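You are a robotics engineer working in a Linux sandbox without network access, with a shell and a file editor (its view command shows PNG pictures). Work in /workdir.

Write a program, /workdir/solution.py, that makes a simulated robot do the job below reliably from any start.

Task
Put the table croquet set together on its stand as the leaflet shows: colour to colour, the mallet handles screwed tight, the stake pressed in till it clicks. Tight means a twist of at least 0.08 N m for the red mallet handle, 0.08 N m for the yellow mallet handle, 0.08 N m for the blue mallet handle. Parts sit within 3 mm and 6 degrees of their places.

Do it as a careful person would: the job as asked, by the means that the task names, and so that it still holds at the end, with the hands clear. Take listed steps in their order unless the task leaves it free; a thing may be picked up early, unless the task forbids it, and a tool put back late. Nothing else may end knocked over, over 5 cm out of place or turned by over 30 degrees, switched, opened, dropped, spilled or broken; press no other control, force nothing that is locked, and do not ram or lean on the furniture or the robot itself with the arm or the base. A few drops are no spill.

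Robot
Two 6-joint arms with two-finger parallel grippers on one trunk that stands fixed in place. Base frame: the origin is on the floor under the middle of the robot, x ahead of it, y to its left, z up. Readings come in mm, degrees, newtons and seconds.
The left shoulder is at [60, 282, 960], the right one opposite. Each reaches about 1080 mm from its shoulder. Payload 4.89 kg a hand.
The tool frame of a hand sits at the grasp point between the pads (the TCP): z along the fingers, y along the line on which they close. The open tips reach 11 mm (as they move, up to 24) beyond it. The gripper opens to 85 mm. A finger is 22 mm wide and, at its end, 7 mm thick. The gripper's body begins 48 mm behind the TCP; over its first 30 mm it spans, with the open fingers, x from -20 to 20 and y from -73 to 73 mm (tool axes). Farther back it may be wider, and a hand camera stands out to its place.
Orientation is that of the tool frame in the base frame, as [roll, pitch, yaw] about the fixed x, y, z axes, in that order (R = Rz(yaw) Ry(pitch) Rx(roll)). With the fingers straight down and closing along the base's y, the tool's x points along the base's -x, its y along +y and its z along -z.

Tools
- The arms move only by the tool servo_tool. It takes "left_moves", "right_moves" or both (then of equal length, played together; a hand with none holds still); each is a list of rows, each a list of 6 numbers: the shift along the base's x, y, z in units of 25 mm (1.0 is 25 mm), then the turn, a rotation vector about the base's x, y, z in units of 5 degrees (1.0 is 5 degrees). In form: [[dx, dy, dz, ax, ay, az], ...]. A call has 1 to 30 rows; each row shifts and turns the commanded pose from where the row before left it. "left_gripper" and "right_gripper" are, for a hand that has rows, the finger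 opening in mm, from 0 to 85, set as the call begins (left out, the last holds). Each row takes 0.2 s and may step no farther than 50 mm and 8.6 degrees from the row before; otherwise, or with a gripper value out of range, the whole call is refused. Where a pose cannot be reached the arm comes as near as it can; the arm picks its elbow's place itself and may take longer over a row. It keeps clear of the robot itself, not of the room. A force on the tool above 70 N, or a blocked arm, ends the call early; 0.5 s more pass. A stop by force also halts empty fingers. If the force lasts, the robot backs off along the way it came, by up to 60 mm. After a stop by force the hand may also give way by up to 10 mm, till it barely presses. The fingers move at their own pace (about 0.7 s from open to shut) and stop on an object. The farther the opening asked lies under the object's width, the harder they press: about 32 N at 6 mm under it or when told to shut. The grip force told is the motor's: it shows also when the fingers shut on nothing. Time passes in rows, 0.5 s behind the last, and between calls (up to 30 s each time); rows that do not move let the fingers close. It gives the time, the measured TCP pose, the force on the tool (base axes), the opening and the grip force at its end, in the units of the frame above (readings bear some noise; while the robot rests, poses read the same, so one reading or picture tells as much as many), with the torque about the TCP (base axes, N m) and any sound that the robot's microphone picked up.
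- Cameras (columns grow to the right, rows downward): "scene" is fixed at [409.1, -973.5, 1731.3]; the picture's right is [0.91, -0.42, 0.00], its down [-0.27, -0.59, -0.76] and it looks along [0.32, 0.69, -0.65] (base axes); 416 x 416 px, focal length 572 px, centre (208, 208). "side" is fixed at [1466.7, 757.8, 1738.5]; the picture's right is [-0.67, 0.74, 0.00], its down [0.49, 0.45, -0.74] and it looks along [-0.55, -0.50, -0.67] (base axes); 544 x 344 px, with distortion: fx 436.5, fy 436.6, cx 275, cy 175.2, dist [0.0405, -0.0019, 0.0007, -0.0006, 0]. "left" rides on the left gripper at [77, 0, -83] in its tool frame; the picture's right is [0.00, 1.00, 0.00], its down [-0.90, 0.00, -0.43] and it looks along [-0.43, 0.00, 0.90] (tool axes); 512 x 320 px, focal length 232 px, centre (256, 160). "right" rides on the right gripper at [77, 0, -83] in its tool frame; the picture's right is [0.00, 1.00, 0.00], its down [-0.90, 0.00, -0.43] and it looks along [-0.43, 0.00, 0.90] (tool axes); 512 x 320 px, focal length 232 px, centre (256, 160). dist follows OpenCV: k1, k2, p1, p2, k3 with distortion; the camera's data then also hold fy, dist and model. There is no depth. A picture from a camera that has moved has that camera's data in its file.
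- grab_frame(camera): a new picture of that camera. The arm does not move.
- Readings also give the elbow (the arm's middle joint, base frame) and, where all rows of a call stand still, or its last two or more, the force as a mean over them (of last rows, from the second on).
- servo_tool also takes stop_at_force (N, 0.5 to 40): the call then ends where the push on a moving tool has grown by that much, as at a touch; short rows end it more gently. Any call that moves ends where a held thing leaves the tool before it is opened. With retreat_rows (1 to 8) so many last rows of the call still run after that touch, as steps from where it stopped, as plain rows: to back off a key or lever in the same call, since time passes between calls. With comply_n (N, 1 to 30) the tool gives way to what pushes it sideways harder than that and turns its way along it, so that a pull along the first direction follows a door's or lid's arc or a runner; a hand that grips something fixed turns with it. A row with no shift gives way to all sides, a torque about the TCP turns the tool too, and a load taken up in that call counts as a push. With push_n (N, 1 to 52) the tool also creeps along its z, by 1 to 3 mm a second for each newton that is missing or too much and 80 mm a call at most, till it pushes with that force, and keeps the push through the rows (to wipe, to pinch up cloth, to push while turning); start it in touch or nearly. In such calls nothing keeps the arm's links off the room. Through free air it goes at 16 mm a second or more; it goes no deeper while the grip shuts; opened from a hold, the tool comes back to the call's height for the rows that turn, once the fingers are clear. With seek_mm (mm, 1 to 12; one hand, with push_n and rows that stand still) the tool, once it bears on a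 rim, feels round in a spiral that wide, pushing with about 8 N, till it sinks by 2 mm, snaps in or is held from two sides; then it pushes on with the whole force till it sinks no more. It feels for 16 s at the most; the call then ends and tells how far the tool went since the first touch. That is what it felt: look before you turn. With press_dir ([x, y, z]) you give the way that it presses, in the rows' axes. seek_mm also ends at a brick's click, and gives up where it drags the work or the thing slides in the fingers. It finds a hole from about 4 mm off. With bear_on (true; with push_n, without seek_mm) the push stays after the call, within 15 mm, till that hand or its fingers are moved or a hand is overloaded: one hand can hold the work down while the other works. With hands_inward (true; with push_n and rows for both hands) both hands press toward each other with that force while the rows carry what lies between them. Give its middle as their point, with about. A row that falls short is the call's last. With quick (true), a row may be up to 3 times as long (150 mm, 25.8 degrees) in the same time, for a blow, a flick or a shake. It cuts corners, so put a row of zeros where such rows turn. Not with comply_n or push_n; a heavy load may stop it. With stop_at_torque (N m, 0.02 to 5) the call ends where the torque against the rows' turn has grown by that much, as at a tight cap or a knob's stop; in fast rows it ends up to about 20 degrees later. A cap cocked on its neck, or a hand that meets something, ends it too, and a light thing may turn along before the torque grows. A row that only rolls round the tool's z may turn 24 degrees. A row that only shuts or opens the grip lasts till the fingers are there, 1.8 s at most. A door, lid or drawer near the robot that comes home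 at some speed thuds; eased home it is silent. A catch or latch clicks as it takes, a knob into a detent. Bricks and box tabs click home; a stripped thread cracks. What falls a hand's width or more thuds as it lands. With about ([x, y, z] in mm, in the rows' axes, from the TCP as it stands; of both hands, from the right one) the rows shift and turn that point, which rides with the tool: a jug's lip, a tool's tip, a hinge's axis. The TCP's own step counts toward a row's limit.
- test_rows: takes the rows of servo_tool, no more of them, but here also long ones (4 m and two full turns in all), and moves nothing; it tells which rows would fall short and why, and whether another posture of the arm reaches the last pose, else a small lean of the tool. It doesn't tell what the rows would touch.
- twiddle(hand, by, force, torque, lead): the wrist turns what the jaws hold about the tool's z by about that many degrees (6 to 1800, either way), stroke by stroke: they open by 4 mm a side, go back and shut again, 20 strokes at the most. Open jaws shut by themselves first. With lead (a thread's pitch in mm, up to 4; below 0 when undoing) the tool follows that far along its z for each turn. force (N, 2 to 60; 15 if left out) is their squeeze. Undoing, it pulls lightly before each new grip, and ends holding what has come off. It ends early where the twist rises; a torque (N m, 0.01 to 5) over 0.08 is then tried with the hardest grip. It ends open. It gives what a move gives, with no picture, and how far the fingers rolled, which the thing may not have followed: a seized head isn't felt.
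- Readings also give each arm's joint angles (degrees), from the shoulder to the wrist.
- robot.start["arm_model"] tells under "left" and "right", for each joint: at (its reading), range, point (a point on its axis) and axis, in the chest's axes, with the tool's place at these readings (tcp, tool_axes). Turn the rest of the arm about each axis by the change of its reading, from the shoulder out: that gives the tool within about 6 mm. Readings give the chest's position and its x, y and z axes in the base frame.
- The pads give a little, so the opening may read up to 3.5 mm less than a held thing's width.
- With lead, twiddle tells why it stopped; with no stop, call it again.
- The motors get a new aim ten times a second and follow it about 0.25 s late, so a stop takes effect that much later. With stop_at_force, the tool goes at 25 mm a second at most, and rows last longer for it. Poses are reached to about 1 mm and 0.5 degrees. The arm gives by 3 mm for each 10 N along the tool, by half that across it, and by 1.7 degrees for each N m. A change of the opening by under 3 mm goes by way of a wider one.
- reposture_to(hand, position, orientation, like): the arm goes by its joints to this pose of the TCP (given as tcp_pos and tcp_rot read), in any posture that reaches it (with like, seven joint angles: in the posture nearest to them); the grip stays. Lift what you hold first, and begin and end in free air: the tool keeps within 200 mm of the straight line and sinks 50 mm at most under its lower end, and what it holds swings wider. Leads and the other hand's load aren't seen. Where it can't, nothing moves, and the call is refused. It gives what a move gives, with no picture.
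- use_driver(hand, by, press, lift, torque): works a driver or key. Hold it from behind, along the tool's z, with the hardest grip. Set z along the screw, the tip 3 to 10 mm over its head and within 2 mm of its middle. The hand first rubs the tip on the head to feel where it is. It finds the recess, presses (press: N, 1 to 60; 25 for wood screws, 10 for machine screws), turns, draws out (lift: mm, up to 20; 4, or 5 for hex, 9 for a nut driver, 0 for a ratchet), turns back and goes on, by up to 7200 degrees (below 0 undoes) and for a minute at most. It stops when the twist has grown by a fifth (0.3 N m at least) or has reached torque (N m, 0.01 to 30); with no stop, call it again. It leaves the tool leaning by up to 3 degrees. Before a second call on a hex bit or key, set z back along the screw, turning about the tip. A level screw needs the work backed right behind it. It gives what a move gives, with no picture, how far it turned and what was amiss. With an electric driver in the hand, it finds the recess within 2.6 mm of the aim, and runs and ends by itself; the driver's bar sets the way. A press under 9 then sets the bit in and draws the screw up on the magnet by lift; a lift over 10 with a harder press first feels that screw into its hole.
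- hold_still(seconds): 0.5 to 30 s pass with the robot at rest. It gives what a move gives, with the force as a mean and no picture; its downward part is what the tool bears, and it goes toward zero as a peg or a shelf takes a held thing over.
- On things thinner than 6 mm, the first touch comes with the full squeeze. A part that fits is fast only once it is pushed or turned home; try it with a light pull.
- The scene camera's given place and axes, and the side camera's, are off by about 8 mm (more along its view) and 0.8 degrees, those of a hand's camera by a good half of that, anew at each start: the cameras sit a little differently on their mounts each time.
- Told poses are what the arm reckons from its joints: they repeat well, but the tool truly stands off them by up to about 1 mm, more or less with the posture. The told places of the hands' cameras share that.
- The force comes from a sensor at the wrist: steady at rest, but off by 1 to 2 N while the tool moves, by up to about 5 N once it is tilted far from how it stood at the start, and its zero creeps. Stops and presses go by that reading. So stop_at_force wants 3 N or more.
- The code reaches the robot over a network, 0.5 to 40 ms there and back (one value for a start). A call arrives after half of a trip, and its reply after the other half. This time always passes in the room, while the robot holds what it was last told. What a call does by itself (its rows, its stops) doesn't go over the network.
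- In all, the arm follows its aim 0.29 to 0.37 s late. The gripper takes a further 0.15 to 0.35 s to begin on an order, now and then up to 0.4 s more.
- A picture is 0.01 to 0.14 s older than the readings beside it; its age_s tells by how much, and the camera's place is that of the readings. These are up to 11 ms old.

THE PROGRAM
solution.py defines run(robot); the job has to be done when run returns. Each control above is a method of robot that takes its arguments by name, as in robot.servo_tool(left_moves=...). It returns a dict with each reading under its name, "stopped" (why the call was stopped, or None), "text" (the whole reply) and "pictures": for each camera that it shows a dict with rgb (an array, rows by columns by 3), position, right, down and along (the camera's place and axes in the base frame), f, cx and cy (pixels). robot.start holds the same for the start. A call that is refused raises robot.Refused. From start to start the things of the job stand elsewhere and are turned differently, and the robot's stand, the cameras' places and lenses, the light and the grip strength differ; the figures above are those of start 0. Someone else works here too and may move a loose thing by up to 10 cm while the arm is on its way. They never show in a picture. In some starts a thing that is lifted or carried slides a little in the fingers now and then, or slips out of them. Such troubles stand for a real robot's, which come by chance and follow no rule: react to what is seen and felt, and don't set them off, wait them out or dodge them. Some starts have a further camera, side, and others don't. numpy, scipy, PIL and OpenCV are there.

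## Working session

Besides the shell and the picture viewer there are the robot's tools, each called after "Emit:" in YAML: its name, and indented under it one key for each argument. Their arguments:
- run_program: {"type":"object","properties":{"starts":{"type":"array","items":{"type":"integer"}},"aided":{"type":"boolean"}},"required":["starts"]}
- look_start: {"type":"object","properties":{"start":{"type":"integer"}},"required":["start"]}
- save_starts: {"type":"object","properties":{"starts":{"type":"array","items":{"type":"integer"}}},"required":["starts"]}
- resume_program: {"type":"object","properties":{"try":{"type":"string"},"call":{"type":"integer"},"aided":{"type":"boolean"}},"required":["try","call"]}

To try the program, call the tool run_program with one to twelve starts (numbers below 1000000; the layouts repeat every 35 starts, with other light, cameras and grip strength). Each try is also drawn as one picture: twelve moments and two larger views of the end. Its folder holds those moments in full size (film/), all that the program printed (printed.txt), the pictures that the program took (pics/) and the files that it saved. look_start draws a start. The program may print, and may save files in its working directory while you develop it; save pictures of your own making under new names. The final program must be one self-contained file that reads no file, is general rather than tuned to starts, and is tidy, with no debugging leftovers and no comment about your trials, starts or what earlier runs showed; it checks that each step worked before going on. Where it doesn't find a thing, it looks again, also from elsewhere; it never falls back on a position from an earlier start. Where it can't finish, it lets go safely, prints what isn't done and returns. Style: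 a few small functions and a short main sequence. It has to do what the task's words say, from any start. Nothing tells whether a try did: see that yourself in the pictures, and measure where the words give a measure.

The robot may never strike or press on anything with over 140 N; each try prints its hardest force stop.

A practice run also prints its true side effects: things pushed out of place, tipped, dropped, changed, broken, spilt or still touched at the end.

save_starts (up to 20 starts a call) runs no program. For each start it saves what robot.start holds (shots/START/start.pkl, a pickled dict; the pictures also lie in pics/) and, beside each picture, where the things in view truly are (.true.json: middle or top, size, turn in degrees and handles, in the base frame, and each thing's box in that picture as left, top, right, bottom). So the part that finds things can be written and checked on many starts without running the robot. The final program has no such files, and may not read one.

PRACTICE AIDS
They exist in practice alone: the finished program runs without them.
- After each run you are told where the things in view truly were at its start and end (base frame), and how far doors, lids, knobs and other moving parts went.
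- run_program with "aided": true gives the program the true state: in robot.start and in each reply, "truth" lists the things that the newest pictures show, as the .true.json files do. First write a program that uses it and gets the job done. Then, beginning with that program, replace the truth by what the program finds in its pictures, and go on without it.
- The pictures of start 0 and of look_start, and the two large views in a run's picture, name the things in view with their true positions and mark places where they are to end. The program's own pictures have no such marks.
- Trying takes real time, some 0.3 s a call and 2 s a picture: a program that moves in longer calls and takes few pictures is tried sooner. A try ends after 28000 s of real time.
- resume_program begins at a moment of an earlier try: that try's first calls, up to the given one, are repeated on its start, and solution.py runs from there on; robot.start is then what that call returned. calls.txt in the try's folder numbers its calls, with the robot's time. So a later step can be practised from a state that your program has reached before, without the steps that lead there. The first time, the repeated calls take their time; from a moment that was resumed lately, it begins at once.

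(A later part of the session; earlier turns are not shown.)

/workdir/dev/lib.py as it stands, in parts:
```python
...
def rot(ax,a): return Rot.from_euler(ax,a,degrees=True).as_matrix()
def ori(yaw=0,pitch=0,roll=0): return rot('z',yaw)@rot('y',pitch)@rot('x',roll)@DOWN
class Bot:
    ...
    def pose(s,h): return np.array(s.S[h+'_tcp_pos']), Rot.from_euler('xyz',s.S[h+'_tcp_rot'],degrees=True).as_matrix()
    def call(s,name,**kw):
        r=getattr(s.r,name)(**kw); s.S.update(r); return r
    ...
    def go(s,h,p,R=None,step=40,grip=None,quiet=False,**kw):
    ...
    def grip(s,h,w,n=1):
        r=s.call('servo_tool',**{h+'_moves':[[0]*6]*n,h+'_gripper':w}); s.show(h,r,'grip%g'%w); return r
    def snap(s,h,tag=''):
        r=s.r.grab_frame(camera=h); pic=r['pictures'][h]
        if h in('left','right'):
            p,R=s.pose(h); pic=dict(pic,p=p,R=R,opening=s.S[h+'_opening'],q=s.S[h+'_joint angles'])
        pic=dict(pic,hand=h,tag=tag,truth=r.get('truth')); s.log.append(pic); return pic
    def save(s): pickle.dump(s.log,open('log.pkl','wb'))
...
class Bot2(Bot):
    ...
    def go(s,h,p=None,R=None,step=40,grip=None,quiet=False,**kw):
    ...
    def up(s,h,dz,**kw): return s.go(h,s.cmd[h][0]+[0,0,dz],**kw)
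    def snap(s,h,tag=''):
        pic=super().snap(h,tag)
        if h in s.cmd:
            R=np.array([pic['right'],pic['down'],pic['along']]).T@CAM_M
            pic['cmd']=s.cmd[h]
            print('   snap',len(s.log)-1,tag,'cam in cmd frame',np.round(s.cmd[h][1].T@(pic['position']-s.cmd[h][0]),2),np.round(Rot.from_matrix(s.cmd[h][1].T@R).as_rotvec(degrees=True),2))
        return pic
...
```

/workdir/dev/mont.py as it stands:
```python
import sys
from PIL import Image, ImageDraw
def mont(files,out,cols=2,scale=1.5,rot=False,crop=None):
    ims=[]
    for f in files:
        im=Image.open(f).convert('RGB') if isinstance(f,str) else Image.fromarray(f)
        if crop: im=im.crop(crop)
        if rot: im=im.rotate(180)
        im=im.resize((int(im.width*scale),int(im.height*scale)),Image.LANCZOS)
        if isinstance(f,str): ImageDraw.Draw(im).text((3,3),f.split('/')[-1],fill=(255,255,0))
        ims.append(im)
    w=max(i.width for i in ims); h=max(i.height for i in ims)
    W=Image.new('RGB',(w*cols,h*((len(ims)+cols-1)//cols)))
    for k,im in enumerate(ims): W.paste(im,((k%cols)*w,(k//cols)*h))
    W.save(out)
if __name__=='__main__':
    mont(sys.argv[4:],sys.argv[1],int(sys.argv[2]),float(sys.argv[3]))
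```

Emit:
run_program:
  starts: [76]
  aided: true

```text
start 76: the program ran to its end; ended at 69 s after 69 calls; force stops 0; side effects: none; picture: runs/016_start76/film.png
truly, at the start (base frame, mm): croquet stand middle [697.0, -27.0, 758.0], turned -71.0 degrees; red mallet head middle [888.0, 133.0, 753.0], turned -46.0 degrees; red croquet ball middle [684.0, 169.0, 756.0], turned -159.0 degrees; yellow mallet head middle [864.0, 310.0, 761.0], turned 86.0 degrees; yellow croquet ball middle [703.0, 304.0, 764.0], turned -5.0 degrees; blue mallet head middle [681.0, 464.0, 758.0], turned -101.0 degrees; blue croquet ball middle [914.0, 349.0, 764.0], turned -109.0 degrees; wire hoop middle [679.0, -285.0, 782.0], turned -90.0 degrees; wire hoop middle [754.0, -285.0, 782.0], turned -90.0 degrees; wire hoop middle [678.0, -395.0, 782.0], turned -90.0 degrees; wire hoop middle [753.0, -395.0, 782.0], turned -90.0 degrees; red mallet handle middle [865.0, -370.0, 849.0], turned -90.0 degrees; yellow mallet handle middle [865.0, -250.0, 849.0], turned -90.0 degrees; blue mallet handle middle [865.0, -310.0, 849.0], turned -90.0 degrees; striped stake middle [865.0, -430.0, 803.0], turned -90.0 degrees; croquet parts board middle [775.0, -340.0, 751.0], turned -90.0 degrees
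truly, at the end (base frame, mm): croquet stand middle [697.0, -27.0, 758.0], turned -71.0 degrees; red mallet head middle [888.0, 133.0, 753.0], turned -46.0 degrees; red croquet ball middle [684.0, 169.0, 756.0], turned -159.0 degrees; yellow mallet head middle [864.0, 310.0, 761.0], turned 86.0 degrees; yellow croquet ball middle [703.0, 304.0, 764.0], turned -5.0 degrees; blue mallet head middle [681.0, 464.0, 758.0], turned -101.0 degrees; blue croquet ball middle [914.0, 349.0, 764.0], turned -109.0 degrees; wire hoop middle [673.0, -146.0, 794.0], turned -71.0 degrees; wire hoop middle [754.0, -285.0, 782.0], turned -90.0 degrees; wire hoop middle [655.0, -91.0, 794.0], turned -71.0 degrees; wire hoop middle [625.0, -2.0, 794.0], turned -71.0 degrees; red mallet handle middle [865.0, -370.0, 849.0], turned -90.0 degrees; yellow mallet handle middle [865.0, -250.0, 849.0], turned -90.0 degrees; blue mallet handle middle [865.0, -310.0, 849.0], turned -90.0 degrees; striped stake middle [865.0, -430.0, 803.0], turned -90.0 degrees; croquet parts board middle [775.0, -340.0, 751.0], turned -90.0 degrees
w 8 (right hand): the force on the tool changed by as much as was asked; the commanded pose now lies on the row's line, as far along as the tool got"]
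   snap 5 in cam in cmd frame [ 76.52   1.11 -83.9 ] [ 0.06 -0.01 -0.08]
r grip49 -> [657.5, -90.5, 840.1] F [0.8, 0.5, 0.7] M [-0.06, 0.12, 0.03] o 49.3 0.1 t 26.9 []
   snap 6 after cam in cmd frame [ 76.93   1.14 -84.2 ] [ 0.08 -0.03 -0.07]
[655.0, -91.0, 794.0] -71.0 4 [760.0, 828.0] want [657.5 -90.3   0. ]
   snap 7 hover cam in cmd frame [ 77.    0.4 -84. ] [-0.14 -0.09 -0.16]
r grip0 -> [682.0, -285.0, 812.6] F [1.3, 0.6, 0.6] M [-0.06, 0.21, 0.02] o 45.1 21.2 t 33.7 []
   snap 8 held cam in cmd frame [ 76.48   0.42 -83.7 ] [-0.21 -0.09 -0.19]
r [ 678.3 -146.1  820. ] -> [678.3, -145.6, 836.8] F [-0.2, 2.6, 0.0] M [0.11, 0.18, -0.03] o 45.1 21.1 t 40.3 ["stopped in row 9 (right hand): the force on the tool changed by as much as was asked; the commanded pose now lies on the row's line, as far along as the tool got"]
   snap 9 in cam in cmd frame [ 76.95   1.19 -84.03] [ 0.05  0.04 -0.08]
r grip49 -> [678.4, -145.3, 837.8] F [0.5, 0.6, 0.1] M [-0.08, 0.09, -0.02] o 49.3 0.1 t 41.6 []
   snap 10 after cam in cmd frame [ 76.47   1.66 -84.92] [ 0.5   0.15 -0.07]
[673.0, -146.0, 794.0] -71.0 6 [760.0, 828.0] want [ 676.3 -145.2    0. ]
[655.0, -91.0, 794.0] -71.0 5 [760.0, 828.0] want [ 676.3 -145.2    0. ]
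   snap 11 hover cam in cmd frame [ 77.    1.1 -84.4] [ 0.26 -0.14 -0.03]
r grip0 -> [753.1, -395.2, 813.4] F [1.1, 0.1, -0.2] M [-0.01, 0.2, 0.0] o 45.1 21.3 t 49.7 []
   snap 12 held cam in cmd frame [ 75.7    2.18 -84.9 ] [ 0.66 -0.01 -0.07]
r [623.5  -3.  819. ] -> [624.3, -2.3, 825.5] F [1.6, 0.4, 1.2] M [-0.01, 0.21, 0.01] o 45.1 21.5 t 59.8 ["stopped in row 15 (right hand): the force on the tool changed by as much as was asked; the commanded pose now lies on the row's line, as far along as the tool got"]
   snap 13 in cam in cmd frame [ 76.67   1.45 -83.72] [ 0.12 -0.01 -0.06]
r grip49 -> [624.3, -2.3, 825.5] F [1.3, 0.4, 0.4] M [-0.05, 0.21, 0.01] o 49.3 0.0 t 61.0 []
   snap 14 after cam in cmd frame [ 76.93   0.7  -83.31] [ 0.13 -0.05 -0.06]
[673.0, -146.0, 794.0] -71.0 6 [760.0, 828.0] want [626.9  -1.4   0. ]
[655.0, -91.0, 794.0] -71.0 5 [760.0, 828.0] want [626.9  -1.4   0. ]
[625.0, -2.0, 794.0] -71.0 4 [760.0, 828.0] want [626.9  -1.4   0. ]
   snap 15 stake cam in cmd frame [ 77.1  -0.1 -82.7] [-0.29  0.06 -0.12]
   snap 16 stake cam in cmd frame [ 78.4   0.2 -83.3] [-0.19 -0.02 -0.25]
```

```bash
cd /workdir; cat $(ls -d runs/* | tail -1)/printed.txt | grep -v snap | cut -c1-200; python3 - <<'EOF'
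import sys,pickle,glob; sys.path.insert(0,'dev')
from mont import mont
A=pickle.load(open(sorted(glob.glob('runs/*/log.pkl'))[-1],'rb'))
print([a['tag'] for a in A])
mont([A[i]['rgb'] for i in (1,2,7,8,12,13)],'v/a.png',2,1.4)
EOF
```

```text
r grip0 -> [677.8, -395.1, 813.0] F [0.5, 0.0, 0.4] M [-0.01, 0.08, 0.0] o 45.1 21.5 t 15.9 []
r [657.5 -90.4 819.9] -> [657.5, -90.5, 839.9] F [0.7, 0.3, 0.6] M [-0.04, 0.1, 0.01] o 45.1 21.7 t 25.6 ["stopped in row 8 (right hand): the force on the tool changed by as much as was asked; the com
r grip49 -> [657.5, -90.5, 840.1] F [0.8, 0.5, 0.7] M [-0.06, 0.12, 0.03] o 49.3 0.1 t 26.9 []
[655.0, -91.0, 794.0] -71.0 4 [760.0, 828.0] want [657.5 -90.3   0. ]
r grip0 -> [682.0, -285.0, 812.6] F [1.3, 0.6, 0.6] M [-0.06, 0.21, 0.02] o 45.1 21.2 t 33.7 []
r [ 678.3 -146.1  820. ] -> [678.3, -145.6, 836.8] F [-0.2, 2.6, 0.0] M [0.11, 0.18, -0.03] o 45.1 21.1 t 40.3 ["stopped in row 9 (right hand): the force on the tool changed by as much as was asked; t
r grip49 -> [678.4, -145.3, 837.8] F [0.5, 0.6, 0.1] M [-0.08, 0.09, -0.02] o 49.3 0.1 t 41.6 []
[673.0, -146.0, 794.0] -71.0 6 [760.0, 828.0] want [ 676.3 -145.2    0. ]
[655.0, -91.0, 794.0] -71.0 5 [760.0, 828.0] want [ 676.3 -145.2    0. ]
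r grip0 -> [753.1, -395.2, 813.4] F [1.1, 0.1, -0.2] M [-0.01, 0.2, 0.0] o 45.1 21.3 t 49.7 []
r [623.5  -3.  819. ] -> [624.3, -2.3, 825.5] F [1.6, 0.4, 1.2] M [-0.01, 0.21, 0.01] o 45.1 21.5 t 59.8 ["stopped in row 15 (right hand): the force on the tool changed by as much as was asked; the co
r grip49 -> [624.3, -2.3, 825.5] F [1.3, 0.4, 0.4] M [-0.05, 0.21, 0.01] o 49.3 0.0 t 61.0 []
[673.0, -146.0, 794.0] -71.0 6 [760.0, 828.0] want [626.9  -1.4   0. ]
[655.0, -91.0, 794.0] -71.0 5 [760.0, 828.0] want [626.9  -1.4   0. ]
[625.0, -2.0, 794.0] -71.0 4 [760.0, 828.0] want [626.9  -1.4   0. ]
['other hand', 'other hand', 'other hand', 'hover', 'held', 'in', 'after', 'hover', 'held', 'in', 'after', 'hover', 'held', 'in', 'after', 'stake', 'stake']
```

View /workdir/v/a.png

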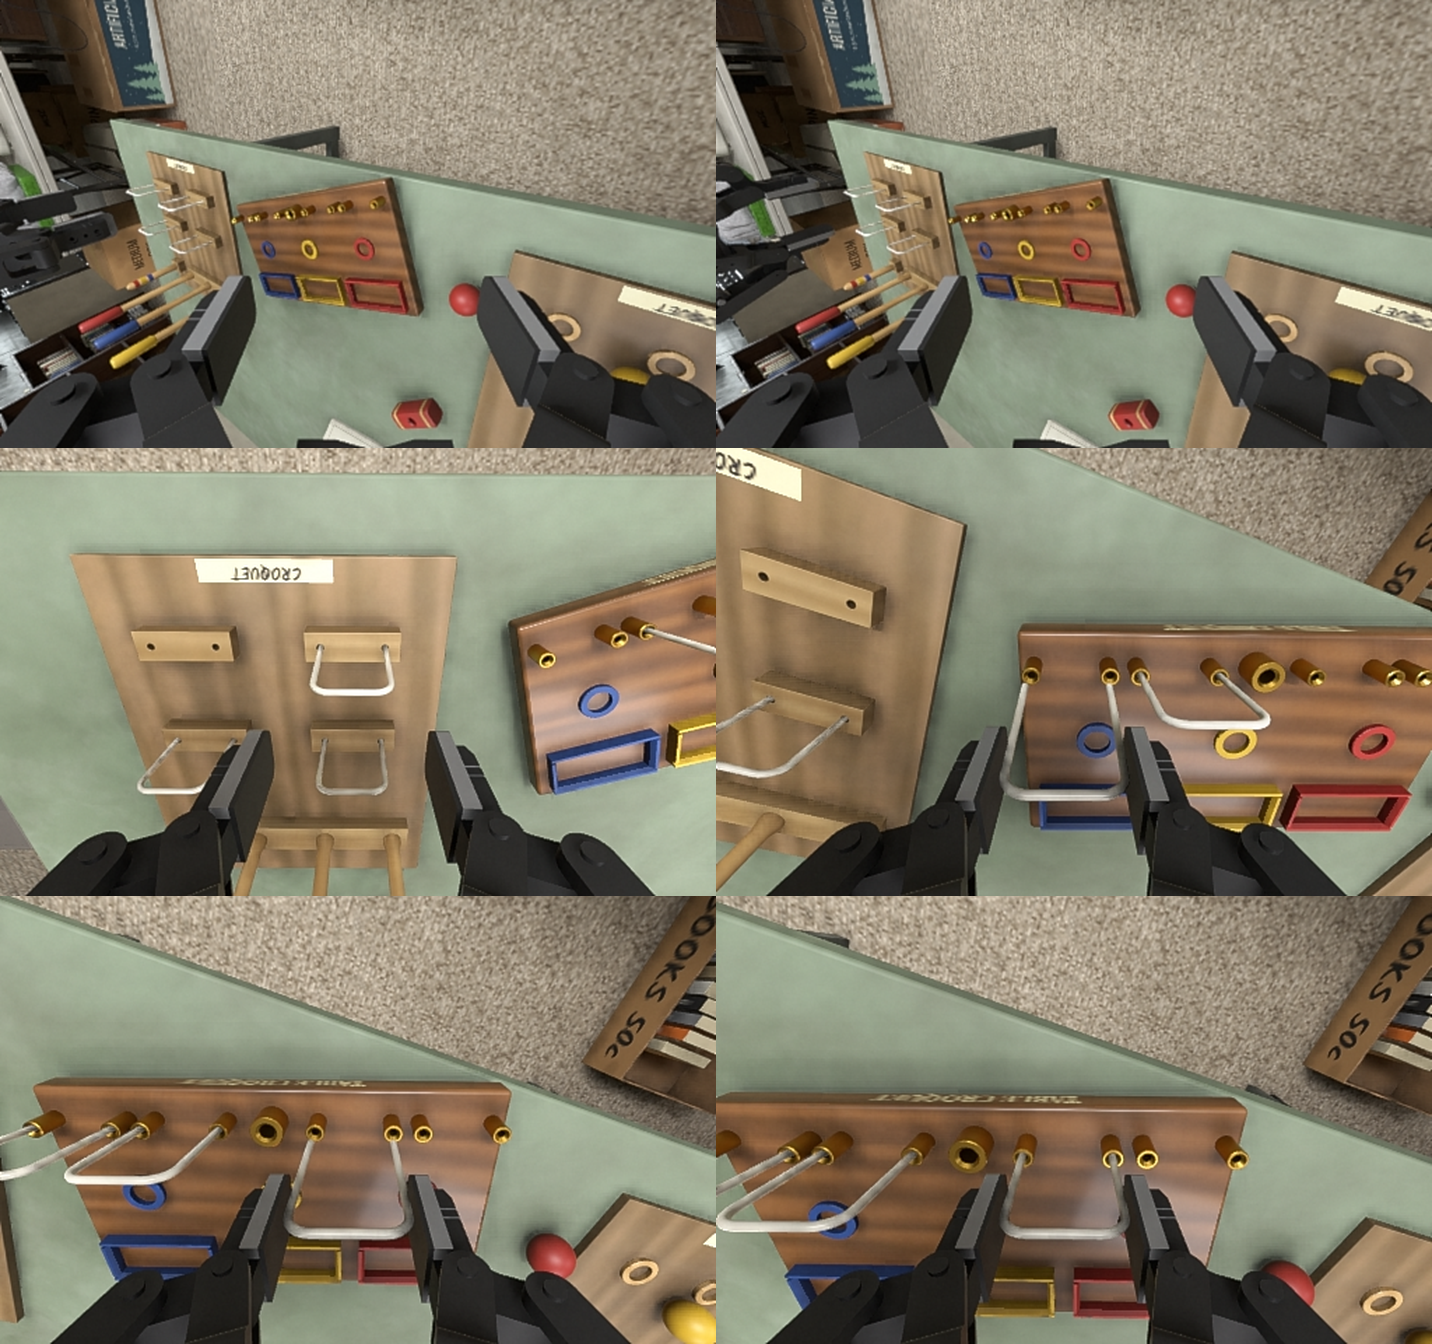

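```bash
cd /workdir; tail -3 runs/016_start76/calls.txt; cat > solution.py <<'EOF'
import sys; sys.path.insert(0,'/workdir/dev')
from lib import *
def run(robot):
    b=Bot2(robot); h='right'
    def tr(n): return [t for t in robot.grab_frame(camera='scene')['truth'] if n in t['name']]
    def hoops(tag): print(tag,[(t['centre'],t['yaw'],t['tilt']) for t in sorted(tr('hoop'),key=lambda t:t['centre'][1]) if t['centre'][1]>-200])
    Rs=rot('z',-71.24); L=lambda u,v,z: np.array([*(np.array([696.7,-26.3,0])+Rs@[u,v,0])[:2],z])
    def exact(h,p,R=None,**k):
        b.go(h,p,R,quiet=True,**k)
        for k in range(3):
            e=np.array(p)-b.pose(h)[0]
            if np.linalg.norm(e)<.6: break
            b.go(h,b.cmd[h][0]+e,quiet=True)
    print(tr('hoop')[0])
    for i in range(3): b.call('hold_still',seconds=30); hoops(i)
    b.up(h,80,quiet=True); b.go(h,L(0,-58,1000),ori(19),quiet=True)
    b.go(h,L(0,-58,900),ori(19),quiet=True); b.snap(h); b.go(h,L(60,-58,900),ori(-71),quiet=True); b.snap(h);  b.go(h,L(0,-58,900),ori(19),quiet=True)
    for u,dv,dy in ((-47,0,0),(47,0,2),(105,1,0)):
        b.go(h,L(u,-62,880),ori(18.76),grip=52,quiet=True); exact(h,L(u,-62,828)); b.grip(h,0); b.up(h,3,quiet=True)
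        exact(h,L(u,-57+dv,830),ori(18.76+dy,0,0)); hoops('held'); b.up(h,-5,step=1,stop_at_force=3); hoops('down'); b.grip(h,49); hoops('open'); b.up(h,50,step=10,quiet=True); hoops('up')
    for i in range(3): b.call('hold_still',seconds=30); hoops(i)
    b.save()
EOF
```

```text
67 68.3 s servo_tool
68 69.4 s servo_tool
69 69.4 s grab_frame
```

Emit:
resume_program:
  try: "016_start76"
  call: 69
  aided: true

```text
start 76: the program ran to its end; ended at 311 s after 70 calls; force stops 0; side effects: none; picture: runs/017_start76/film.png
truly, at the start (base frame, mm): croquet stand middle [697.0, -27.0, 758.0], turned -71.0 degrees; red mallet head middle [888.0, 133.0, 753.0], turned -46.0 degrees; red croquet ball middle [684.0, 169.0, 756.0], turned -159.0 degrees; yellow mallet head middle [864.0, 310.0, 761.0], turned 86.0 degrees; yellow croquet ball middle [703.0, 304.0, 764.0], turned -5.0 degrees; blue mallet head middle [681.0, 464.0, 758.0], turned -101.0 degrees; blue croquet ball middle [914.0, 349.0, 764.0], turned -109.0 degrees; wire hoop middle [679.0, -285.0, 782.0], turned -90.0 degrees; wire hoop middle [754.0, -285.0, 782.0], turned -90.0 degrees; wire hoop middle [678.0, -395.0, 782.0], turned -90.0 degrees; wire hoop middle [753.0, -395.0, 782.0], turned -90.0 degrees; red mallet handle middle [865.0, -370.0, 849.0], turned -90.0 degrees; yellow mallet handle middle [865.0, -250.0, 849.0], turned -90.0 degrees; blue mallet handle middle [865.0, -310.0, 849.0], turned -90.0 degrees; striped stake middle [865.0, -430.0, 803.0], turned -90.0 degrees; croquet parts board middle [775.0, -340.0, 751.0], turned -90.0 degrees
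truly, at the end (base frame, mm): croquet stand middle [698.0, -26.0, 758.0], turned -71.0 degrees; red mallet head middle [888.0, 133.0, 753.0], turned -46.0 degrees; red croquet ball middle [684.0, 169.0, 756.0], turned -159.0 degrees; yellow mallet head middle [864.0, 310.0, 761.0], turned 86.0 degrees; yellow croquet ball middle [703.0, 304.0, 764.0], turned -5.0 degrees; blue mallet head middle [681.0, 464.0, 758.0], turned -101.0 degrees; blue croquet ball middle [914.0, 349.0, 764.0], turned -109.0 degrees; wire hoop middle [679.0, -144.0, 794.0], turned -71.0 degrees; wire hoop middle [754.0, -285.0, 782.0], turned -90.0 degrees; wire hoop middle [661.0, -89.0, 794.0], turned -71.0 degrees; wire hoop middle [630.0, 0.0, 794.0], turned -71.0 degrees; red mallet handle middle [865.0, -370.0, 849.0], turned -90.0 degrees; yellow mallet handle middle [865.0, -250.0, 849.0], turned -90.0 degrees; blue mallet handle middle [865.0, -310.0, 849.0], turned -90.0 degrees; striped stake middle [865.0, -430.0, 803.0], turned -90.0 degrees; croquet parts board middle [775.0, -340.0, 751.0], turned -90.0 degrees
-71.0, 5), ([628.0, 0.0, 794.0], -71.0, 3)]
r grip49 -> [627.7, 0.2, 828.3] F [0.1, 0.2, 1.2] M [-0.04, 0.04, 0.01] o 49.3 0.1 t 187.1 []
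open [([673.0, -146.0, 794.0], -71.0, 6), ([655.0, -91.0, 794.0], -71.0, 5), ([628.0, -1.0, 794.0], -71.0, 4)]
up [([673.0, -146.0, 794.0], -71.0, 6), ([655.0, -91.0, 794.0], -71.0, 5), ([628.0, -1.0, 794.0], -71.0, 4)]
r grip0 -> [653.7, -91.1, 828.1] F [0.1, 0.5, -0.2] M [-0.06, 0.04, 0.01] o 45.1 22.0 t 197.0 []
held [([674.0, -146.0, 794.0], -72.0, 3), ([658.0, -90.0, 796.0], -70.0, 1), ([628.0, -1.0, 794.0], -71.0, 4)]
r [657.8 -89.1 825. ] -> [658.0, -89.8, 829.4] F [0.8, -0.4, -0.7] M [-0.03, 0.06, -0.07] o 45.1 21.6 t 200.0 ["stopped in row 4 (right hand): the force on the tool changed by as much as was asked; the commanded pose now lies on the row's line, as far along as the tool got"]
down [([674.0, -146.0, 794.0], -72.0, 3), ([658.0, -90.0, 795.0], -70.0, 2), ([628.0, -1.0, 794.0], -71.0, 4)]
r grip49 -> [658.0, -89.6, 829.8] F [1.1, 0.2, 0.9] M [0.0, 0.18, -0.02] o 49.3 0.1 t 201.2 []
open [([675.0, -147.0, 795.0], -71.0, 3), ([658.0, -90.0, 794.0], -71.0, 2), ([628.0, -1.0, 794.0], -71.0, 4)]
up [([674.0, -146.0, 794.0], -71.0, 4), ([658.0, -90.0, 794.0], -71.0, 2), ([628.0, -1.0, 794.0], -71.0, 4)]
r grip0 -> [672.1, -145.9, 829.0] F [0.8, 0.1, 0.1] M [-0.02, 0.14, -0.01] o 45.1 22.1 t 211.0 []
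held [([678.0, -144.0, 795.0], -71.0, 2), ([661.0, -88.0, 794.0], -71.0, 5), ([630.0, 0.0, 794.0], -71.0, 6)]
r [ 677.5 -143.2  825.2] -> [677.8, -143.6, 828.9] F [1.5, -0.8, 0.2] M [-0.09, 0.2, 0.01] o 45.1 21.7 t 216.7 ["stopped in row 5 (right hand): the force on the tool changed by as much as was asked; the commanded pose now lies on the row's line, as far along as the tool got"]
down [([678.0, -144.0, 794.0], -71.0, 2), ([661.0, -89.0, 794.0], -71.0, 5), ([630.0, 0.0, 794.0], -71.0, 6)]
r grip49 -> [677.7, -142.3, 828.9] F [1.2, -0.2, 0.6] M [-0.06, 0.17, 0.03] o 48.7 0.1 t 217.8 []
open [([679.0, -144.0, 794.0], -71.0, 3), ([659.0, -87.0, 796.0], -70.0, 6), ([630.0, 0.0, 794.0], -71.0, 6)]
up [([679.0, -144.0, 794.0], -71.0, 3), ([661.0, -89.0, 794.0], -71.0, 6), ([630.0, 0.0, 794.0], -71.0, 6)]
0 [([679.0, -144.0, 794.0], -71.0, 3), ([661.0, -89.0, 794.0], -71.0, 6), ([630.0, 0.0, 794.0], -71.0, 6)]
1 [([679.0, -144.0, 794.0], -71.0, 3), ([661.0, -89.0, 794.0], -71.0, 6), ([630.0, 0.0, 794.0], -71.0, 6)]
2 [([679.0, -144.0, 794.0], -71.0, 3), ([661.0, -89.0, 794.0], -71.0, 6), ([630.0, 0.0, 794.0], -71.0, 6)]
```

```bash
cd /workdir; cat $(ls -d runs/* | tail -1)/printed.txt | grep -v snap | cut -c1-260
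```

```text
{'name': 'wire hoop', 'centre': [673.0, -146.0, 794.0], 'size': [45.0, 3.0, 68.0], 'yaw': -71.0, 'tilt': 6, 'foot_top_z': [760.0, 828.0]}
0 [([673.0, -146.0, 794.0], -71.0, 6), ([655.0, -91.0, 794.0], -71.0, 5), ([625.0, -2.0, 794.0], -71.0, 4)]
1 [([673.0, -146.0, 794.0], -71.0, 6), ([655.0, -91.0, 794.0], -71.0, 5), ([625.0, -2.0, 794.0], -71.0, 4)]
2 [([673.0, -146.0, 794.0], -71.0, 6), ([655.0, -91.0, 794.0], -71.0, 5), ([625.0, -2.0, 794.0], -71.0, 4)]
r grip0 -> [623.2, -1.5, 827.9] F [0.7, 0.4, 0.4] M [-0.06, 0.11, 0.01] o 45.1 22.1 t 179.5 []
held [([673.0, -146.0, 794.0], -71.0, 6), ([655.0, -91.0, 794.0], -71.0, 5), ([628.0, 0.0, 796.0], -71.0, 3)]
r [ 6.282e+02 -4.000e-01  8.261e+02] -> [627.8, 0.2, 828.3] F [0.4, 0.1, 1.1] M [-0.05, 0.06, 0.0] o 45.1 21.7 t 185.3 ["stopped in row 5 (right hand): the force on the tool changed by as much as was asked; the commanded pose now lies on the row's line, as far
down [([673.0, -146.0, 794.0], -71.0, 6), ([655.0, -91.0, 794.0], -71.0, 5), ([628.0, 0.0, 794.0], -71.0, 3)]
r grip49 -> [627.7, 0.2, 828.3] F [0.1, 0.2, 1.2] M [-0.04, 0.04, 0.01] o 49.3 0.1 t 187.1 []
open [([673.0, -146.0, 794.0], -71.0, 6), ([655.0, -91.0, 794.0], -71.0, 5), ([628.0, -1.0, 794.0], -71.0, 4)]
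up [([673.0, -146.0, 794.0], -71.0, 6), ([655.0, -91.0, 794.0], -71.0, 5), ([628.0, -1.0, 794.0], -71.0, 4)]
r grip0 -> [653.7, -91.1, 828.1] F [0.1, 0.5, -0.2] M [-0.06, 0.04, 0.01] o 45.1 22.0 t 197.0 []
held [([674.0, -146.0, 794.0], -72.0, 3), ([658.0, -90.0, 796.0], -70.0, 1), ([628.0, -1.0, 794.0], -71.0, 4)]
r [657.8 -89.1 825. ] -> [658.0, -89.8, 829.4] F [0.8, -0.4, -0.7] M [-0.03, 0.06, -0.07] o 45.1 21.6 t 200.0 ["stopped in row 4 (right hand): the force on the tool changed by as much as was asked; the commanded pose now lies on the row's line, as far along as
down [([674.0, -146.0, 794.0], -72.0, 3), ([658.0, -90.0, 795.0], -70.0, 2), ([628.0, -1.0, 794.0], -71.0, 4)]
r grip49 -> [658.0, -89.6, 829.8] F [1.1, 0.2, 0.9] M [0.0, 0.18, -0.02] o 49.3 0.1 t 201.2 []
open [([675.0, -147.0, 795.0], -71.0, 3), ([658.0, -90.0, 794.0], -71.0, 2), ([628.0, -1.0, 794.0], -71.0, 4)]
up [([674.0, -146.0, 794.0], -71.0, 4), ([658.0, -90.0, 794.0], -71.0, 2), ([628.0, -1.0, 794.0], -71.0, 4)]
r grip0 -> [672.1, -145.9, 829.0] F [0.8, 0.1, 0.1] M [-0.02, 0.14, -0.01] o 45.1 22.1 t 211.0 []
held [([678.0, -144.0, 795.0], -71.0, 2), ([661.0, -88.0, 794.0], -71.0, 5), ([630.0, 0.0, 794.0], -71.0, 6)]
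r [ 677.5 -143.2  825.2] -> [677.8, -143.6, 828.9] F [1.5, -0.8, 0.2] M [-0.09, 0.2, 0.01] o 45.1 21.7 t 216.7 ["stopped in row 5 (right hand): the force on the tool changed by as much as was asked; the commanded pose now lies on the row's line, as far along a
down [([678.0, -144.0, 794.0], -71.0, 2), ([661.0, -89.0, 794.0], -71.0, 5), ([630.0, 0.0, 794.0], -71.0, 6)]
r grip49 -> [677.7, -142.3, 828.9] F [1.2, -0.2, 0.6] M [-0.06, 0.17, 0.03] o 48.7 0.1 t 217.8 []
open [([679.0, -144.0, 794.0], -71.0, 3), ([659.0, -87.0, 796.0], -70.0, 6), ([630.0, 0.0, 794.0], -71.0, 6)]
up [([679.0, -144.0, 794.0], -71.0, 3), ([661.0, -89.0, 794.0], -71.0, 6), ([630.0, 0.0, 794.0], -71.0, 6)]
0 [([679.0, -144.0, 794.0], -71.0, 3), ([661.0, -89.0, 794.0], -71.0, 6), ([630.0, 0.0, 794.0], -71.0, 6)]
1 [([679.0, -144.0, 794.0], -71.0, 3), ([661.0, -89.0, 794.0], -71.0, 6), ([630.0, 0.0, 794.0], -71.0, 6)]
2 [([679.0, -144.0, 794.0], -71.0, 3), ([661.0, -89.0, 794.0], -71.0, 6), ([630.0, 0.0, 794.0], -71.0, 6)]
```

```bash
cd /workdir; cat > solution.py <<'EOF'
import sys; sys.path.insert(0,'/workdir/dev')
from lib import *
def run(robot):
    b=Bot2(robot); h='right'
    def tr(n): return [t for t in robot.grab_frame(camera='scene')['truth'] if n in t['name']]
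    def hoops(tag): print(tag,[(t['centre'],t['yaw'],t['tilt']) for t in sorted(tr('hoop'),key=lambda t:t['centre'][1]) if t['centre'][1]>-200])
    Rs=rot('z',-71.24); L=lambda u,v,z: np.array([*(np.array([696.7,-26.3,0])+Rs@[u,v,0])[:2],z])
    def exact(h,p,R=None,**k):
        b.go(h,p,R,quiet=True,**k)
        for k in range(3):
            e=np.array(p)-b.pose(h)[0]
            if np.linalg.norm(e)<.6: break
            b.go(h,b.cmd[h][0]+e,quiet=True)
    b.cmd[h]=(b.cmd[h][0],ori(-90))
    c=np.array(tr('stake')[0]['centre'])
    b.go(h,[*c[:2],880],quiet=True); exact(h,[*c[:2],850]); b.grip(h,0); b.up(h,40,step=10,quiet=True)
    b.go(h,[780,-430,960],quiet=True); b.go(h,L(0,-58,960),ori(19),quiet=True); exact(h,L(1,-57,888)); b.snap(h,'held')
    b.up(h,-30,step=2,stop_at_force=4); b.snap(h,'in'); print(tr('stake')); b.grip(h,30); b.up(h,45,quiet=True); print(tr('stake')); b.snap(h,'free'); b.grip(h,0); hoops('a')
    b.up(h,-30,step=3,stop_at_force=4)
    for i in range(9):
        r=b.up(h,-1.5); print(tr('stake')[0]['foot_top_z'])
        if r['right_force'][2]>35: break
    print([k for k in r]); b.up(h,50,quiet=True); print(tr('stake')); hoops('b'); b.snap(h,'done')
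    for u in (105,47,-47):
        b.go(h,L(u,-58,900),ori(-71.24),grip=24,quiet=True); exact(h,L(u,-60,844)); b.go(h,L(u,-58+12+1.5-1.5+2,844),step=2,quiet=True); hoops('push'); b.go(h,L(u,-58+6,844),step=4,quiet=True); b.up(h,50,quiet=True); hoops('after')
    b.go(h,[600,-200,1000],ori(0),quiet=True)
    h='left'; c=np.array(tr('red croquet ball')[0]['centre'])
    b.go(h,[*c[:2],850],ori(-30),grip=56,quiet=True); b.snap(h,'ball'); exact(h,c+[0,0,12]); b.grip(h,0); b.up(h,80,quiet=True); b.go(h,L(-88,-6,860),ori(19),quiet=True); b.snap(h,'ball held')
    exact(h,L(-86,-6,800)); b.up(h,-20,step=2,stop_at_force=4); print(tr('red croquet ball')); b.grip(h,42); b.up(h,80,quiet=True); print(tr('red croquet ball'),L(-88,-6,0)); b.snap(h,'ball done'); hoops('end')
    b.save()
EOF
```

```text
(no output)
```

Emit:
resume_program:
  try: "016_start76"
  call: 69
  aided: true

```text
start 76: the program ran to its end; ended at 149 s after 92 calls; force stops 0; side effects: none; picture: runs/018_start76/film.png
truly, at the start (base frame, mm): croquet stand middle [697.0, -27.0, 758.0], turned -71.0 degrees; red mallet head middle [888.0, 133.0, 753.0], turned -46.0 degrees; red croquet ball middle [684.0, 169.0, 756.0], turned -159.0 degrees; yellow mallet head middle [864.0, 310.0, 761.0], turned 86.0 degrees; yellow croquet ball middle [703.0, 304.0, 764.0], turned -5.0 degrees; blue mallet head middle [681.0, 464.0, 758.0], turned -101.0 degrees; blue croquet ball middle [914.0, 349.0, 764.0], turned -109.0 degrees; wire hoop middle [679.0, -285.0, 782.0], turned -90.0 degrees; wire hoop middle [754.0, -285.0, 782.0], turned -90.0 degrees; wire hoop middle [678.0, -395.0, 782.0], turned -90.0 degrees; wire hoop middle [753.0, -395.0, 782.0], turned -90.0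 degrees; red mallet handle middle [865.0, -370.0, 849.0], turned -90.0 degrees; yellow mallet handle middle [865.0, -250.0, 849.0], turned -90.0 degrees; blue mallet handle middle [865.0, -310.0, 849.0], turned -90.0 degrees; striped stake middle [865.0, -430.0, 803.0], turned -90.0 degrees; croquet parts board middle [775.0, -340.0, 751.0], turned -90.0 degrees
truly, at the end (base frame, mm): croquet stand middle [697.0, -27.0, 758.0], turned -71.0 degrees; red mallet head middle [888.0, 133.0, 753.0], turned -46.0 degrees; red croquet ball middle [663.0, 54.0, 778.0], turned -113.0 degrees; yellow mallet head middle [864.0, 309.0, 761.0], turned 86.0 degrees; yellow croquet ball middle [703.0, 303.0, 764.0], turned -5.0 degrees; blue mallet head middle [681.0, 463.0, 758.0], turned -102.0 degrees; blue croquet ball middle [914.0, 349.0, 764.0], turned -109.0 degrees; wire hoop middle [677.0, -145.0, 794.0], turned -71.0 degrees; wire hoop middle [753.0, -286.0, 782.0], turned -90.0 degrees; wire hoop middle [659.0, -90.0, 794.0], turned -71.0 degrees; wire hoop middle [628.0, -1.0, 794.0], turned -71.0 degrees; red mallet handle middle [864.0, -371.0, 849.0], turned -90.0 degrees; yellow mallet handle middle [865.0, -251.0, 849.0], turned -90.0 degrees; blue mallet handle middle [865.0, -311.0, 849.0], turned -90.0 degrees; striped stake middle [642.0, -46.0, 816.0], turned 6.0 degrees; croquet parts board middle [775.0, 319.0, 746.0], turned -90.0 degrees
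ft_tcp_rot', 'left_force', 'left_moment', 'left_opening', 'left_finger_force', 'left_joint angles', 'left_elbow', 'right_tcp_pos', 'right_tcp_rot', 'right_force', 'right_moment', 'right_opening', 'right_finger_force', 'right_joint angles', 'right_elbow', "right joints allow a turn about the tool's z of", 'chest position', 'chest axes', 'truth', 'pictures']
[{'name': 'striped stake', 'centre': [642.0, -46.0, 816.0], 'size': [14.0, 14.0, 108.0], 'yaw': 6.0, 'tilt': 0, 'foot_top_z': [762.0, 870.0]}]
b [([673.0, -146.0, 794.0], -71.0, 6), ([655.0, -91.0, 794.0], -71.0, 6), ([625.0, -2.0, 794.0], -71.0, 4)]
   snap 3 done cam in cmd frame [ 76.78   1.27 -83.23] [ 0.03 -0.07 -0.04]
push [([677.0, -145.0, 794.0], -71.0, 4), ([655.0, -91.0, 794.0], -71.0, 6), ([625.0, -2.0, 794.0], -71.0, 4)]
after [([677.0, -145.0, 794.0], -71.0, 4), ([655.0, -91.0, 794.0], -71.0, 6), ([625.0, -2.0, 794.0], -71.0, 4)]
push [([677.0, -145.0, 794.0], -71.0, 4), ([659.0, -90.0, 794.0], -71.0, 4), ([625.0, -2.0, 794.0], -71.0, 4)]
after [([677.0, -145.0, 794.0], -71.0, 4), ([659.0, -90.0, 794.0], -71.0, 4), ([625.0, -2.0, 794.0], -71.0, 4)]
push [([677.0, -145.0, 794.0], -71.0, 4), ([659.0, -90.0, 794.0], -71.0, 4), ([628.0, -1.0, 794.0], -71.0, 4)]
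after [([677.0, -145.0, 794.0], -71.0, 4), ([659.0, -90.0, 794.0], -71.0, 4), ([628.0, -1.0, 794.0], -71.0, 4)]
   snap 4 ball cam in cmd frame [ 76.59  -1.15 -83.2 ] [-0.09 -0.07 -0.08]
l grip0 -> [684.5, 169.3, 768.9] F [0.1, -0.6, 3.5] M [-0.07, 0.09, -0.01] o 31.6 21.8 t 139.4 []
   snap 5 ball held cam in cmd frame [ 77.4    0.11 -83.1 ] [ 0.38  0.02 -0.07]
l [664.4  53.3 779.3] -> [663.7, 52.9, 791.4] F [-0.2, 0.4, 1.3] M [-0.04, -0.01, 0.01] o 31.6 21.9 t 146.3 ["stopped in row 6 (left hand): the force on the tool changed by as much as was asked; the commanded pose now lies on the row's line, as far along as the tool got"]
[{'name': 'red croquet ball', 'centre': [664.0, 53.0, 778.0], 'size': [32.0, 32.0, 32.0], 'yaw': -110.0, 'tilt': 1, 'foot_top_z': [762.0, 795.0]}]
l grip42 -> [663.7, 52.8, 791.4] F [0.1, 0.6, 1.3] M [-0.08, 0.01, 0.01] o 42.0 0.1 t 147.6 []
[{'name': 'red croquet ball', 'centre': [663.0, 54.0, 778.0], 'size': [32.0, 32.0, 32.0], 'yaw': -113.0, 'tilt': 5, 'foot_top_z': [760.0, 795.0]}] [662.7175396   55.09528479   0.        ]
   snap 6 ball done cam in cmd frame [ 76.66  -0.69 -82.7 ] [-0.37 -0.16 -0.03]
end [([677.0, -145.0, 794.0], -71.0, 4), ([659.0, -90.0, 794.0], -71.0, 5), ([628.0, -1.0, 794.0], -71.0, 4)]
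```

```bash
cd /workdir; cat $(ls -d runs/* | tail -1)/printed.txt | grep -v snap | cut -c1-230
```

```text
r grip0 -> [865.3, -430.1, 853.4] F [-0.5, 2.3, 34.8] M [1.98, 0.43, 0.0] o 14.0 22.2 t 75.4 []
[{'name': 'striped stake', 'centre': [643.0, -46.0, 816.0], 'size': [14.0, 14.0, 108.0], 'yaw': 6.0, 'tilt': 1, 'foot_top_z': [762.0, 870.0]}]
r grip30 -> [642.9, -46.3, 866.9] F [0.4, 0.1, -0.3] M [-0.01, 0.07, 0.0] o 29.7 0.0 t 89.7 []
[{'name': 'striped stake', 'centre': [642.0, -46.0, 816.0], 'size': [14.0, 14.0, 108.0], 'yaw': 6.0, 'tilt': 0, 'foot_top_z': [762.0, 870.0]}]
r grip0 -> [642.6, -45.9, 911.7] F [0.7, 0.1, -0.3] M [0.0, 0.13, -0.01] o 0.0 17.5 t 92.3 []
a [([673.0, -146.0, 794.0], -71.0, 6), ([655.0, -91.0, 794.0], -71.0, 5), ([625.0, -2.0, 794.0], -71.0, 4)]
r [641.8 -46.3 881.2] -> [642.6, -45.7, 893.8] F [0.3, -0.3, 1.6] M [0.04, 0.07, 0.02] o 0.0 12.3 t 94.5 ["stopped in row 8 (right hand): the force on the tool changed by as much as was asked; the commanded pose now lies on the ro
r [642.6 -45.7 892.3] -> [642.6, -45.7, 893.7] F [0.6, 0.1, 3.5] M [-0.02, 0.11, 0.02] o 0.0 11.8 t 95.4 []
[762.0, 870.0]
r [642.6 -45.7 890.8] -> [642.7, -45.6, 893.7] F [-0.5, -0.5, 7.2] M [-0.04, 0.12, 0.04] o 0.0 12.2 t 96.3 []
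[762.0, 870.0]
r [642.6 -45.7 889.3] -> [642.8, -45.6, 893.7] F [-0.7, -0.4, 9.0] M [-0.06, 0.16, 0.03] o 0.0 12.0 t 97.2 []
[762.0, 870.0]
r [642.6 -45.7 887.8] -> [643.0, -45.5, 893.7] F [-1.1, -1.0, 13.2] M [-0.05, 0.23, 0.02] o 0.0 12.0 t 98.1 []
[762.0, 870.0]
r [642.6 -45.7 886.3] -> [643.1, -45.5, 893.6] F [-2.1, -1.3, 15.1] M [-0.07, 0.18, 0.05] o 0.0 11.9 t 99.0 []
[762.0, 870.0]
r [642.6 -45.7 884.8] -> [643.1, -45.4, 893.5] F [-2.7, -1.0, 19.2] M [-0.21, 0.23, 0.0] o 0.0 12.3 t 99.8 []
[762.0, 870.0]
r [642.6 -45.7 883.3] -> [642.9, -45.3, 893.5] F [-1.6, -1.6, 21.0] M [-0.16, 0.21, -0.01] o 0.0 12.3 t 100.7 []
[762.0, 870.0]
r [642.6 -45.7 881.8] -> [643.0, -45.3, 893.5] F [-2.2, -2.0, 25.1] M [-0.1, 0.26, -0.01] o 0.0 12.1 t 101.6 []
[762.0, 870.0]
r [642.6 -45.7 880.3] -> [643.0, -45.4, 893.5] F [-2.4, -0.8, 26.7] M [-0.06, 0.21, 0.01] o 0.0 12.4 t 102.5 []
[762.0, 870.0]
['stopped', 'text', 't', 'left_tcp_pos', 'left_tcp_rot', 'left_force', 'left_moment', 'left_opening', 'left_finger_force', 'left_joint angles', 'left_elbow', 'right_tcp_pos', 'right_tcp_rot', 'right_force', 'right_moment', 'right_
[{'name': 'striped stake', 'centre': [642.0, -46.0, 816.0], 'size': [14.0, 14.0, 108.0], 'yaw': 6.0, 'tilt': 0, 'foot_top_z': [762.0, 870.0]}]
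b [([673.0, -146.0, 794.0], -71.0, 6), ([655.0, -91.0, 794.0], -71.0, 6), ([625.0, -2.0, 794.0], -71.0, 4)]
push [([677.0, -145.0, 794.0], -71.0, 4), ([655.0, -91.0, 794.0], -71.0, 6), ([625.0, -2.0, 794.0], -71.0, 4)]
after [([677.0, -145.0, 794.0], -71.0, 4), ([655.0, -91.0, 794.0], -71.0, 6), ([625.0, -2.0, 794.0], -71.0, 4)]
push [([677.0, -145.0, 794.0], -71.0, 4), ([659.0, -90.0, 794.0], -71.0, 4), ([625.0, -2.0, 794.0], -71.0, 4)]
after [([677.0, -145.0, 794.0], -71.0, 4), ([659.0, -90.0, 794.0], -71.0, 4), ([625.0, -2.0, 794.0], -71.0, 4)]
push [([677.0, -145.0, 794.0], -71.0, 4), ([659.0, -90.0, 794.0], -71.0, 4), ([628.0, -1.0, 794.0], -71.0, 4)]
after [([677.0, -145.0, 794.0], -71.0, 4), ([659.0, -90.0, 794.0], -71.0, 4), ([628.0, -1.0, 794.0], -71.0, 4)]
l grip0 -> [684.5, 169.3, 768.9] F [0.1, -0.6, 3.5] M [-0.07, 0.09, -0.01] o 31.6 21.8 t 139.4 []
l [664.4  53.3 779.3] -> [663.7, 52.9, 791.4] F [-0.2, 0.4, 1.3] M [-0.04, -0.01, 0.01] o 31.6 21.9 t 146.3 ["stopped in row 6 (left hand): the force on the tool changed by as much as was asked; the commanded pose now lies on the 
[{'name': 'red croquet ball', 'centre': [664.0, 53.0, 778.0], 'size': [32.0, 32.0, 32.0], 'yaw': -110.0, 'tilt': 1, 'foot_top_z': [762.0, 795.0]}]
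l grip42 -> [663.7, 52.8, 791.4] F [0.1, 0.6, 1.3] M [-0.08, 0.01, 0.01] o 42.0 0.1 t 147.6 []
[{'name': 'red croquet ball', 'centre': [663.0, 54.0, 778.0], 'size': [32.0, 32.0, 32.0], 'yaw': -113.0, 'tilt': 5, 'foot_top_z': [760.0, 795.0]}] [662.7175396   55.09528479   0.        ]
end [([677.0, -145.0, 794.0], -71.0, 4), ([659.0, -90.0, 794.0], -71.0, 5), ([628.0, -1.0, 794.0], -71.0, 4)]
```

```bash
cd /workdir; grep -n -i -E "click|snap " runs/018_start76/printed.txt | cut -c1-420 | head; grep -n "stopped in row" runs/018_start76/printed.txt | cut -c1-500|head -3; sed -n 70,100p runs/018_start76/calls.txt | tr '\n' ';'; python3 - <<'EOF'
import sys,pickle,glob; sys.path.insert(0,'dev')
from mont import mont
A=pickle.load(open('runs/018_start76/log.pkl','rb')); B=pickle.load(open('runs/016_start76/log.pkl','rb'))
mont([B[15]['rgb'],A[0]['rgb'],A[3]['rgb'],A[5]['rgb']],'v/a.png',2,1.5)
EOF
```

```text
2:   snap 0 held cam in cmd frame [ 77.82   0.37 -83.8 ] [-0.14  0.11 -0.15]
4:   snap 1 in cam in cmd frame [ 76.59   1.21 -83.63] [ 0.06  0.   -0.03]
8:   snap 2 free cam in cmd frame [ 75.8    1.36 -84.13] [ 0.05 -0.04 -0.03]
33:   snap 3 done cam in cmd frame [ 76.78   1.27 -83.23] [ 0.03 -0.07 -0.04]
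40:   snap 4 ball cam in cmd frame [ 76.59  -1.15 -83.2 ] [-0.09 -0.07 -0.08]
42:   snap 5 ball held cam in cmd frame [ 77.4    0.11 -83.1 ] [ 0.38  0.02 -0.07]
47:   snap 6 ball done cam in cmd frame [ 76.66  -0.69 -82.7 ] [-0.37 -0.16 -0.03]
3:r [643.4 -45.3 858.1] -> [641.8, -46.3, 866.2] F [-0.7, 0.7, -2.0] M [-0.1, 0.18, 0.0] o 13.7 21.6 t 88.4 ['heard: snap', "stopped in row 13 (right hand): the force on the tool changed by as much as was asked; the commanded pose now lies on the row's line, as far along as the tool got"]
11:r [641.8 -46.3 881.2] -> [642.6, -45.7, 893.8] F [0.3, -0.3, 1.6] M [0.04, 0.07, 0.02] o 0.0 12.3 t 94.5 ["stopped in row 8 (right hand): the force on the tool changed by as much as was asked; the commanded pose now lies on the row's line, as far along as the tool got"]
43:l [664.4  53.3 779.3] -> [663.7, 52.9, 791.4] F [-0.2, 0.4, 1.3] M [-0.04, -0.01, 0.01] o 31.6 21.9 t 146.3 ["stopped in row 6 (left hand): the force on the tool changed by as much as was asked; the commanded pose now lies on the row's line, as far along as the tool got"]
70 69.5 s grab_frame;71 70.5 s servo_tool;72 71.4 s servo_tool;73 72.2 s servo_tool;74 73.1 s servo_tool;75 74.0 s servo_tool;76 75.4 s servo_tool;77 76.9 s servo_tool;78 78.1 s servo_tool;79 81.6 s servo_tool;80 82.6 s servo_tool;81 83.5 s servo_tool;82 84.3 s servo_tool;83 85.2 s servo_tool;84 85.2 s grab_frame;85 88.4 s servo_tool;86 88.4 s grab_frame;87 88.4 s grab_frame;88 89.7 s servo_tool;89 90.8 s servo_tool;90 90.8 s grab_frame;91 90.8 s grab_frame;92 92.3 s servo_tool;93 92.3 s grab_frame;94 94.5 s servo_tool;95 95.4 s servo_tool;96 95.4 s grab_frame;97 96.3 s servo_tool;98 96.3 s grab_frame;99 97.2 s servo_tool;100 97.2 s grab_frame;
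```

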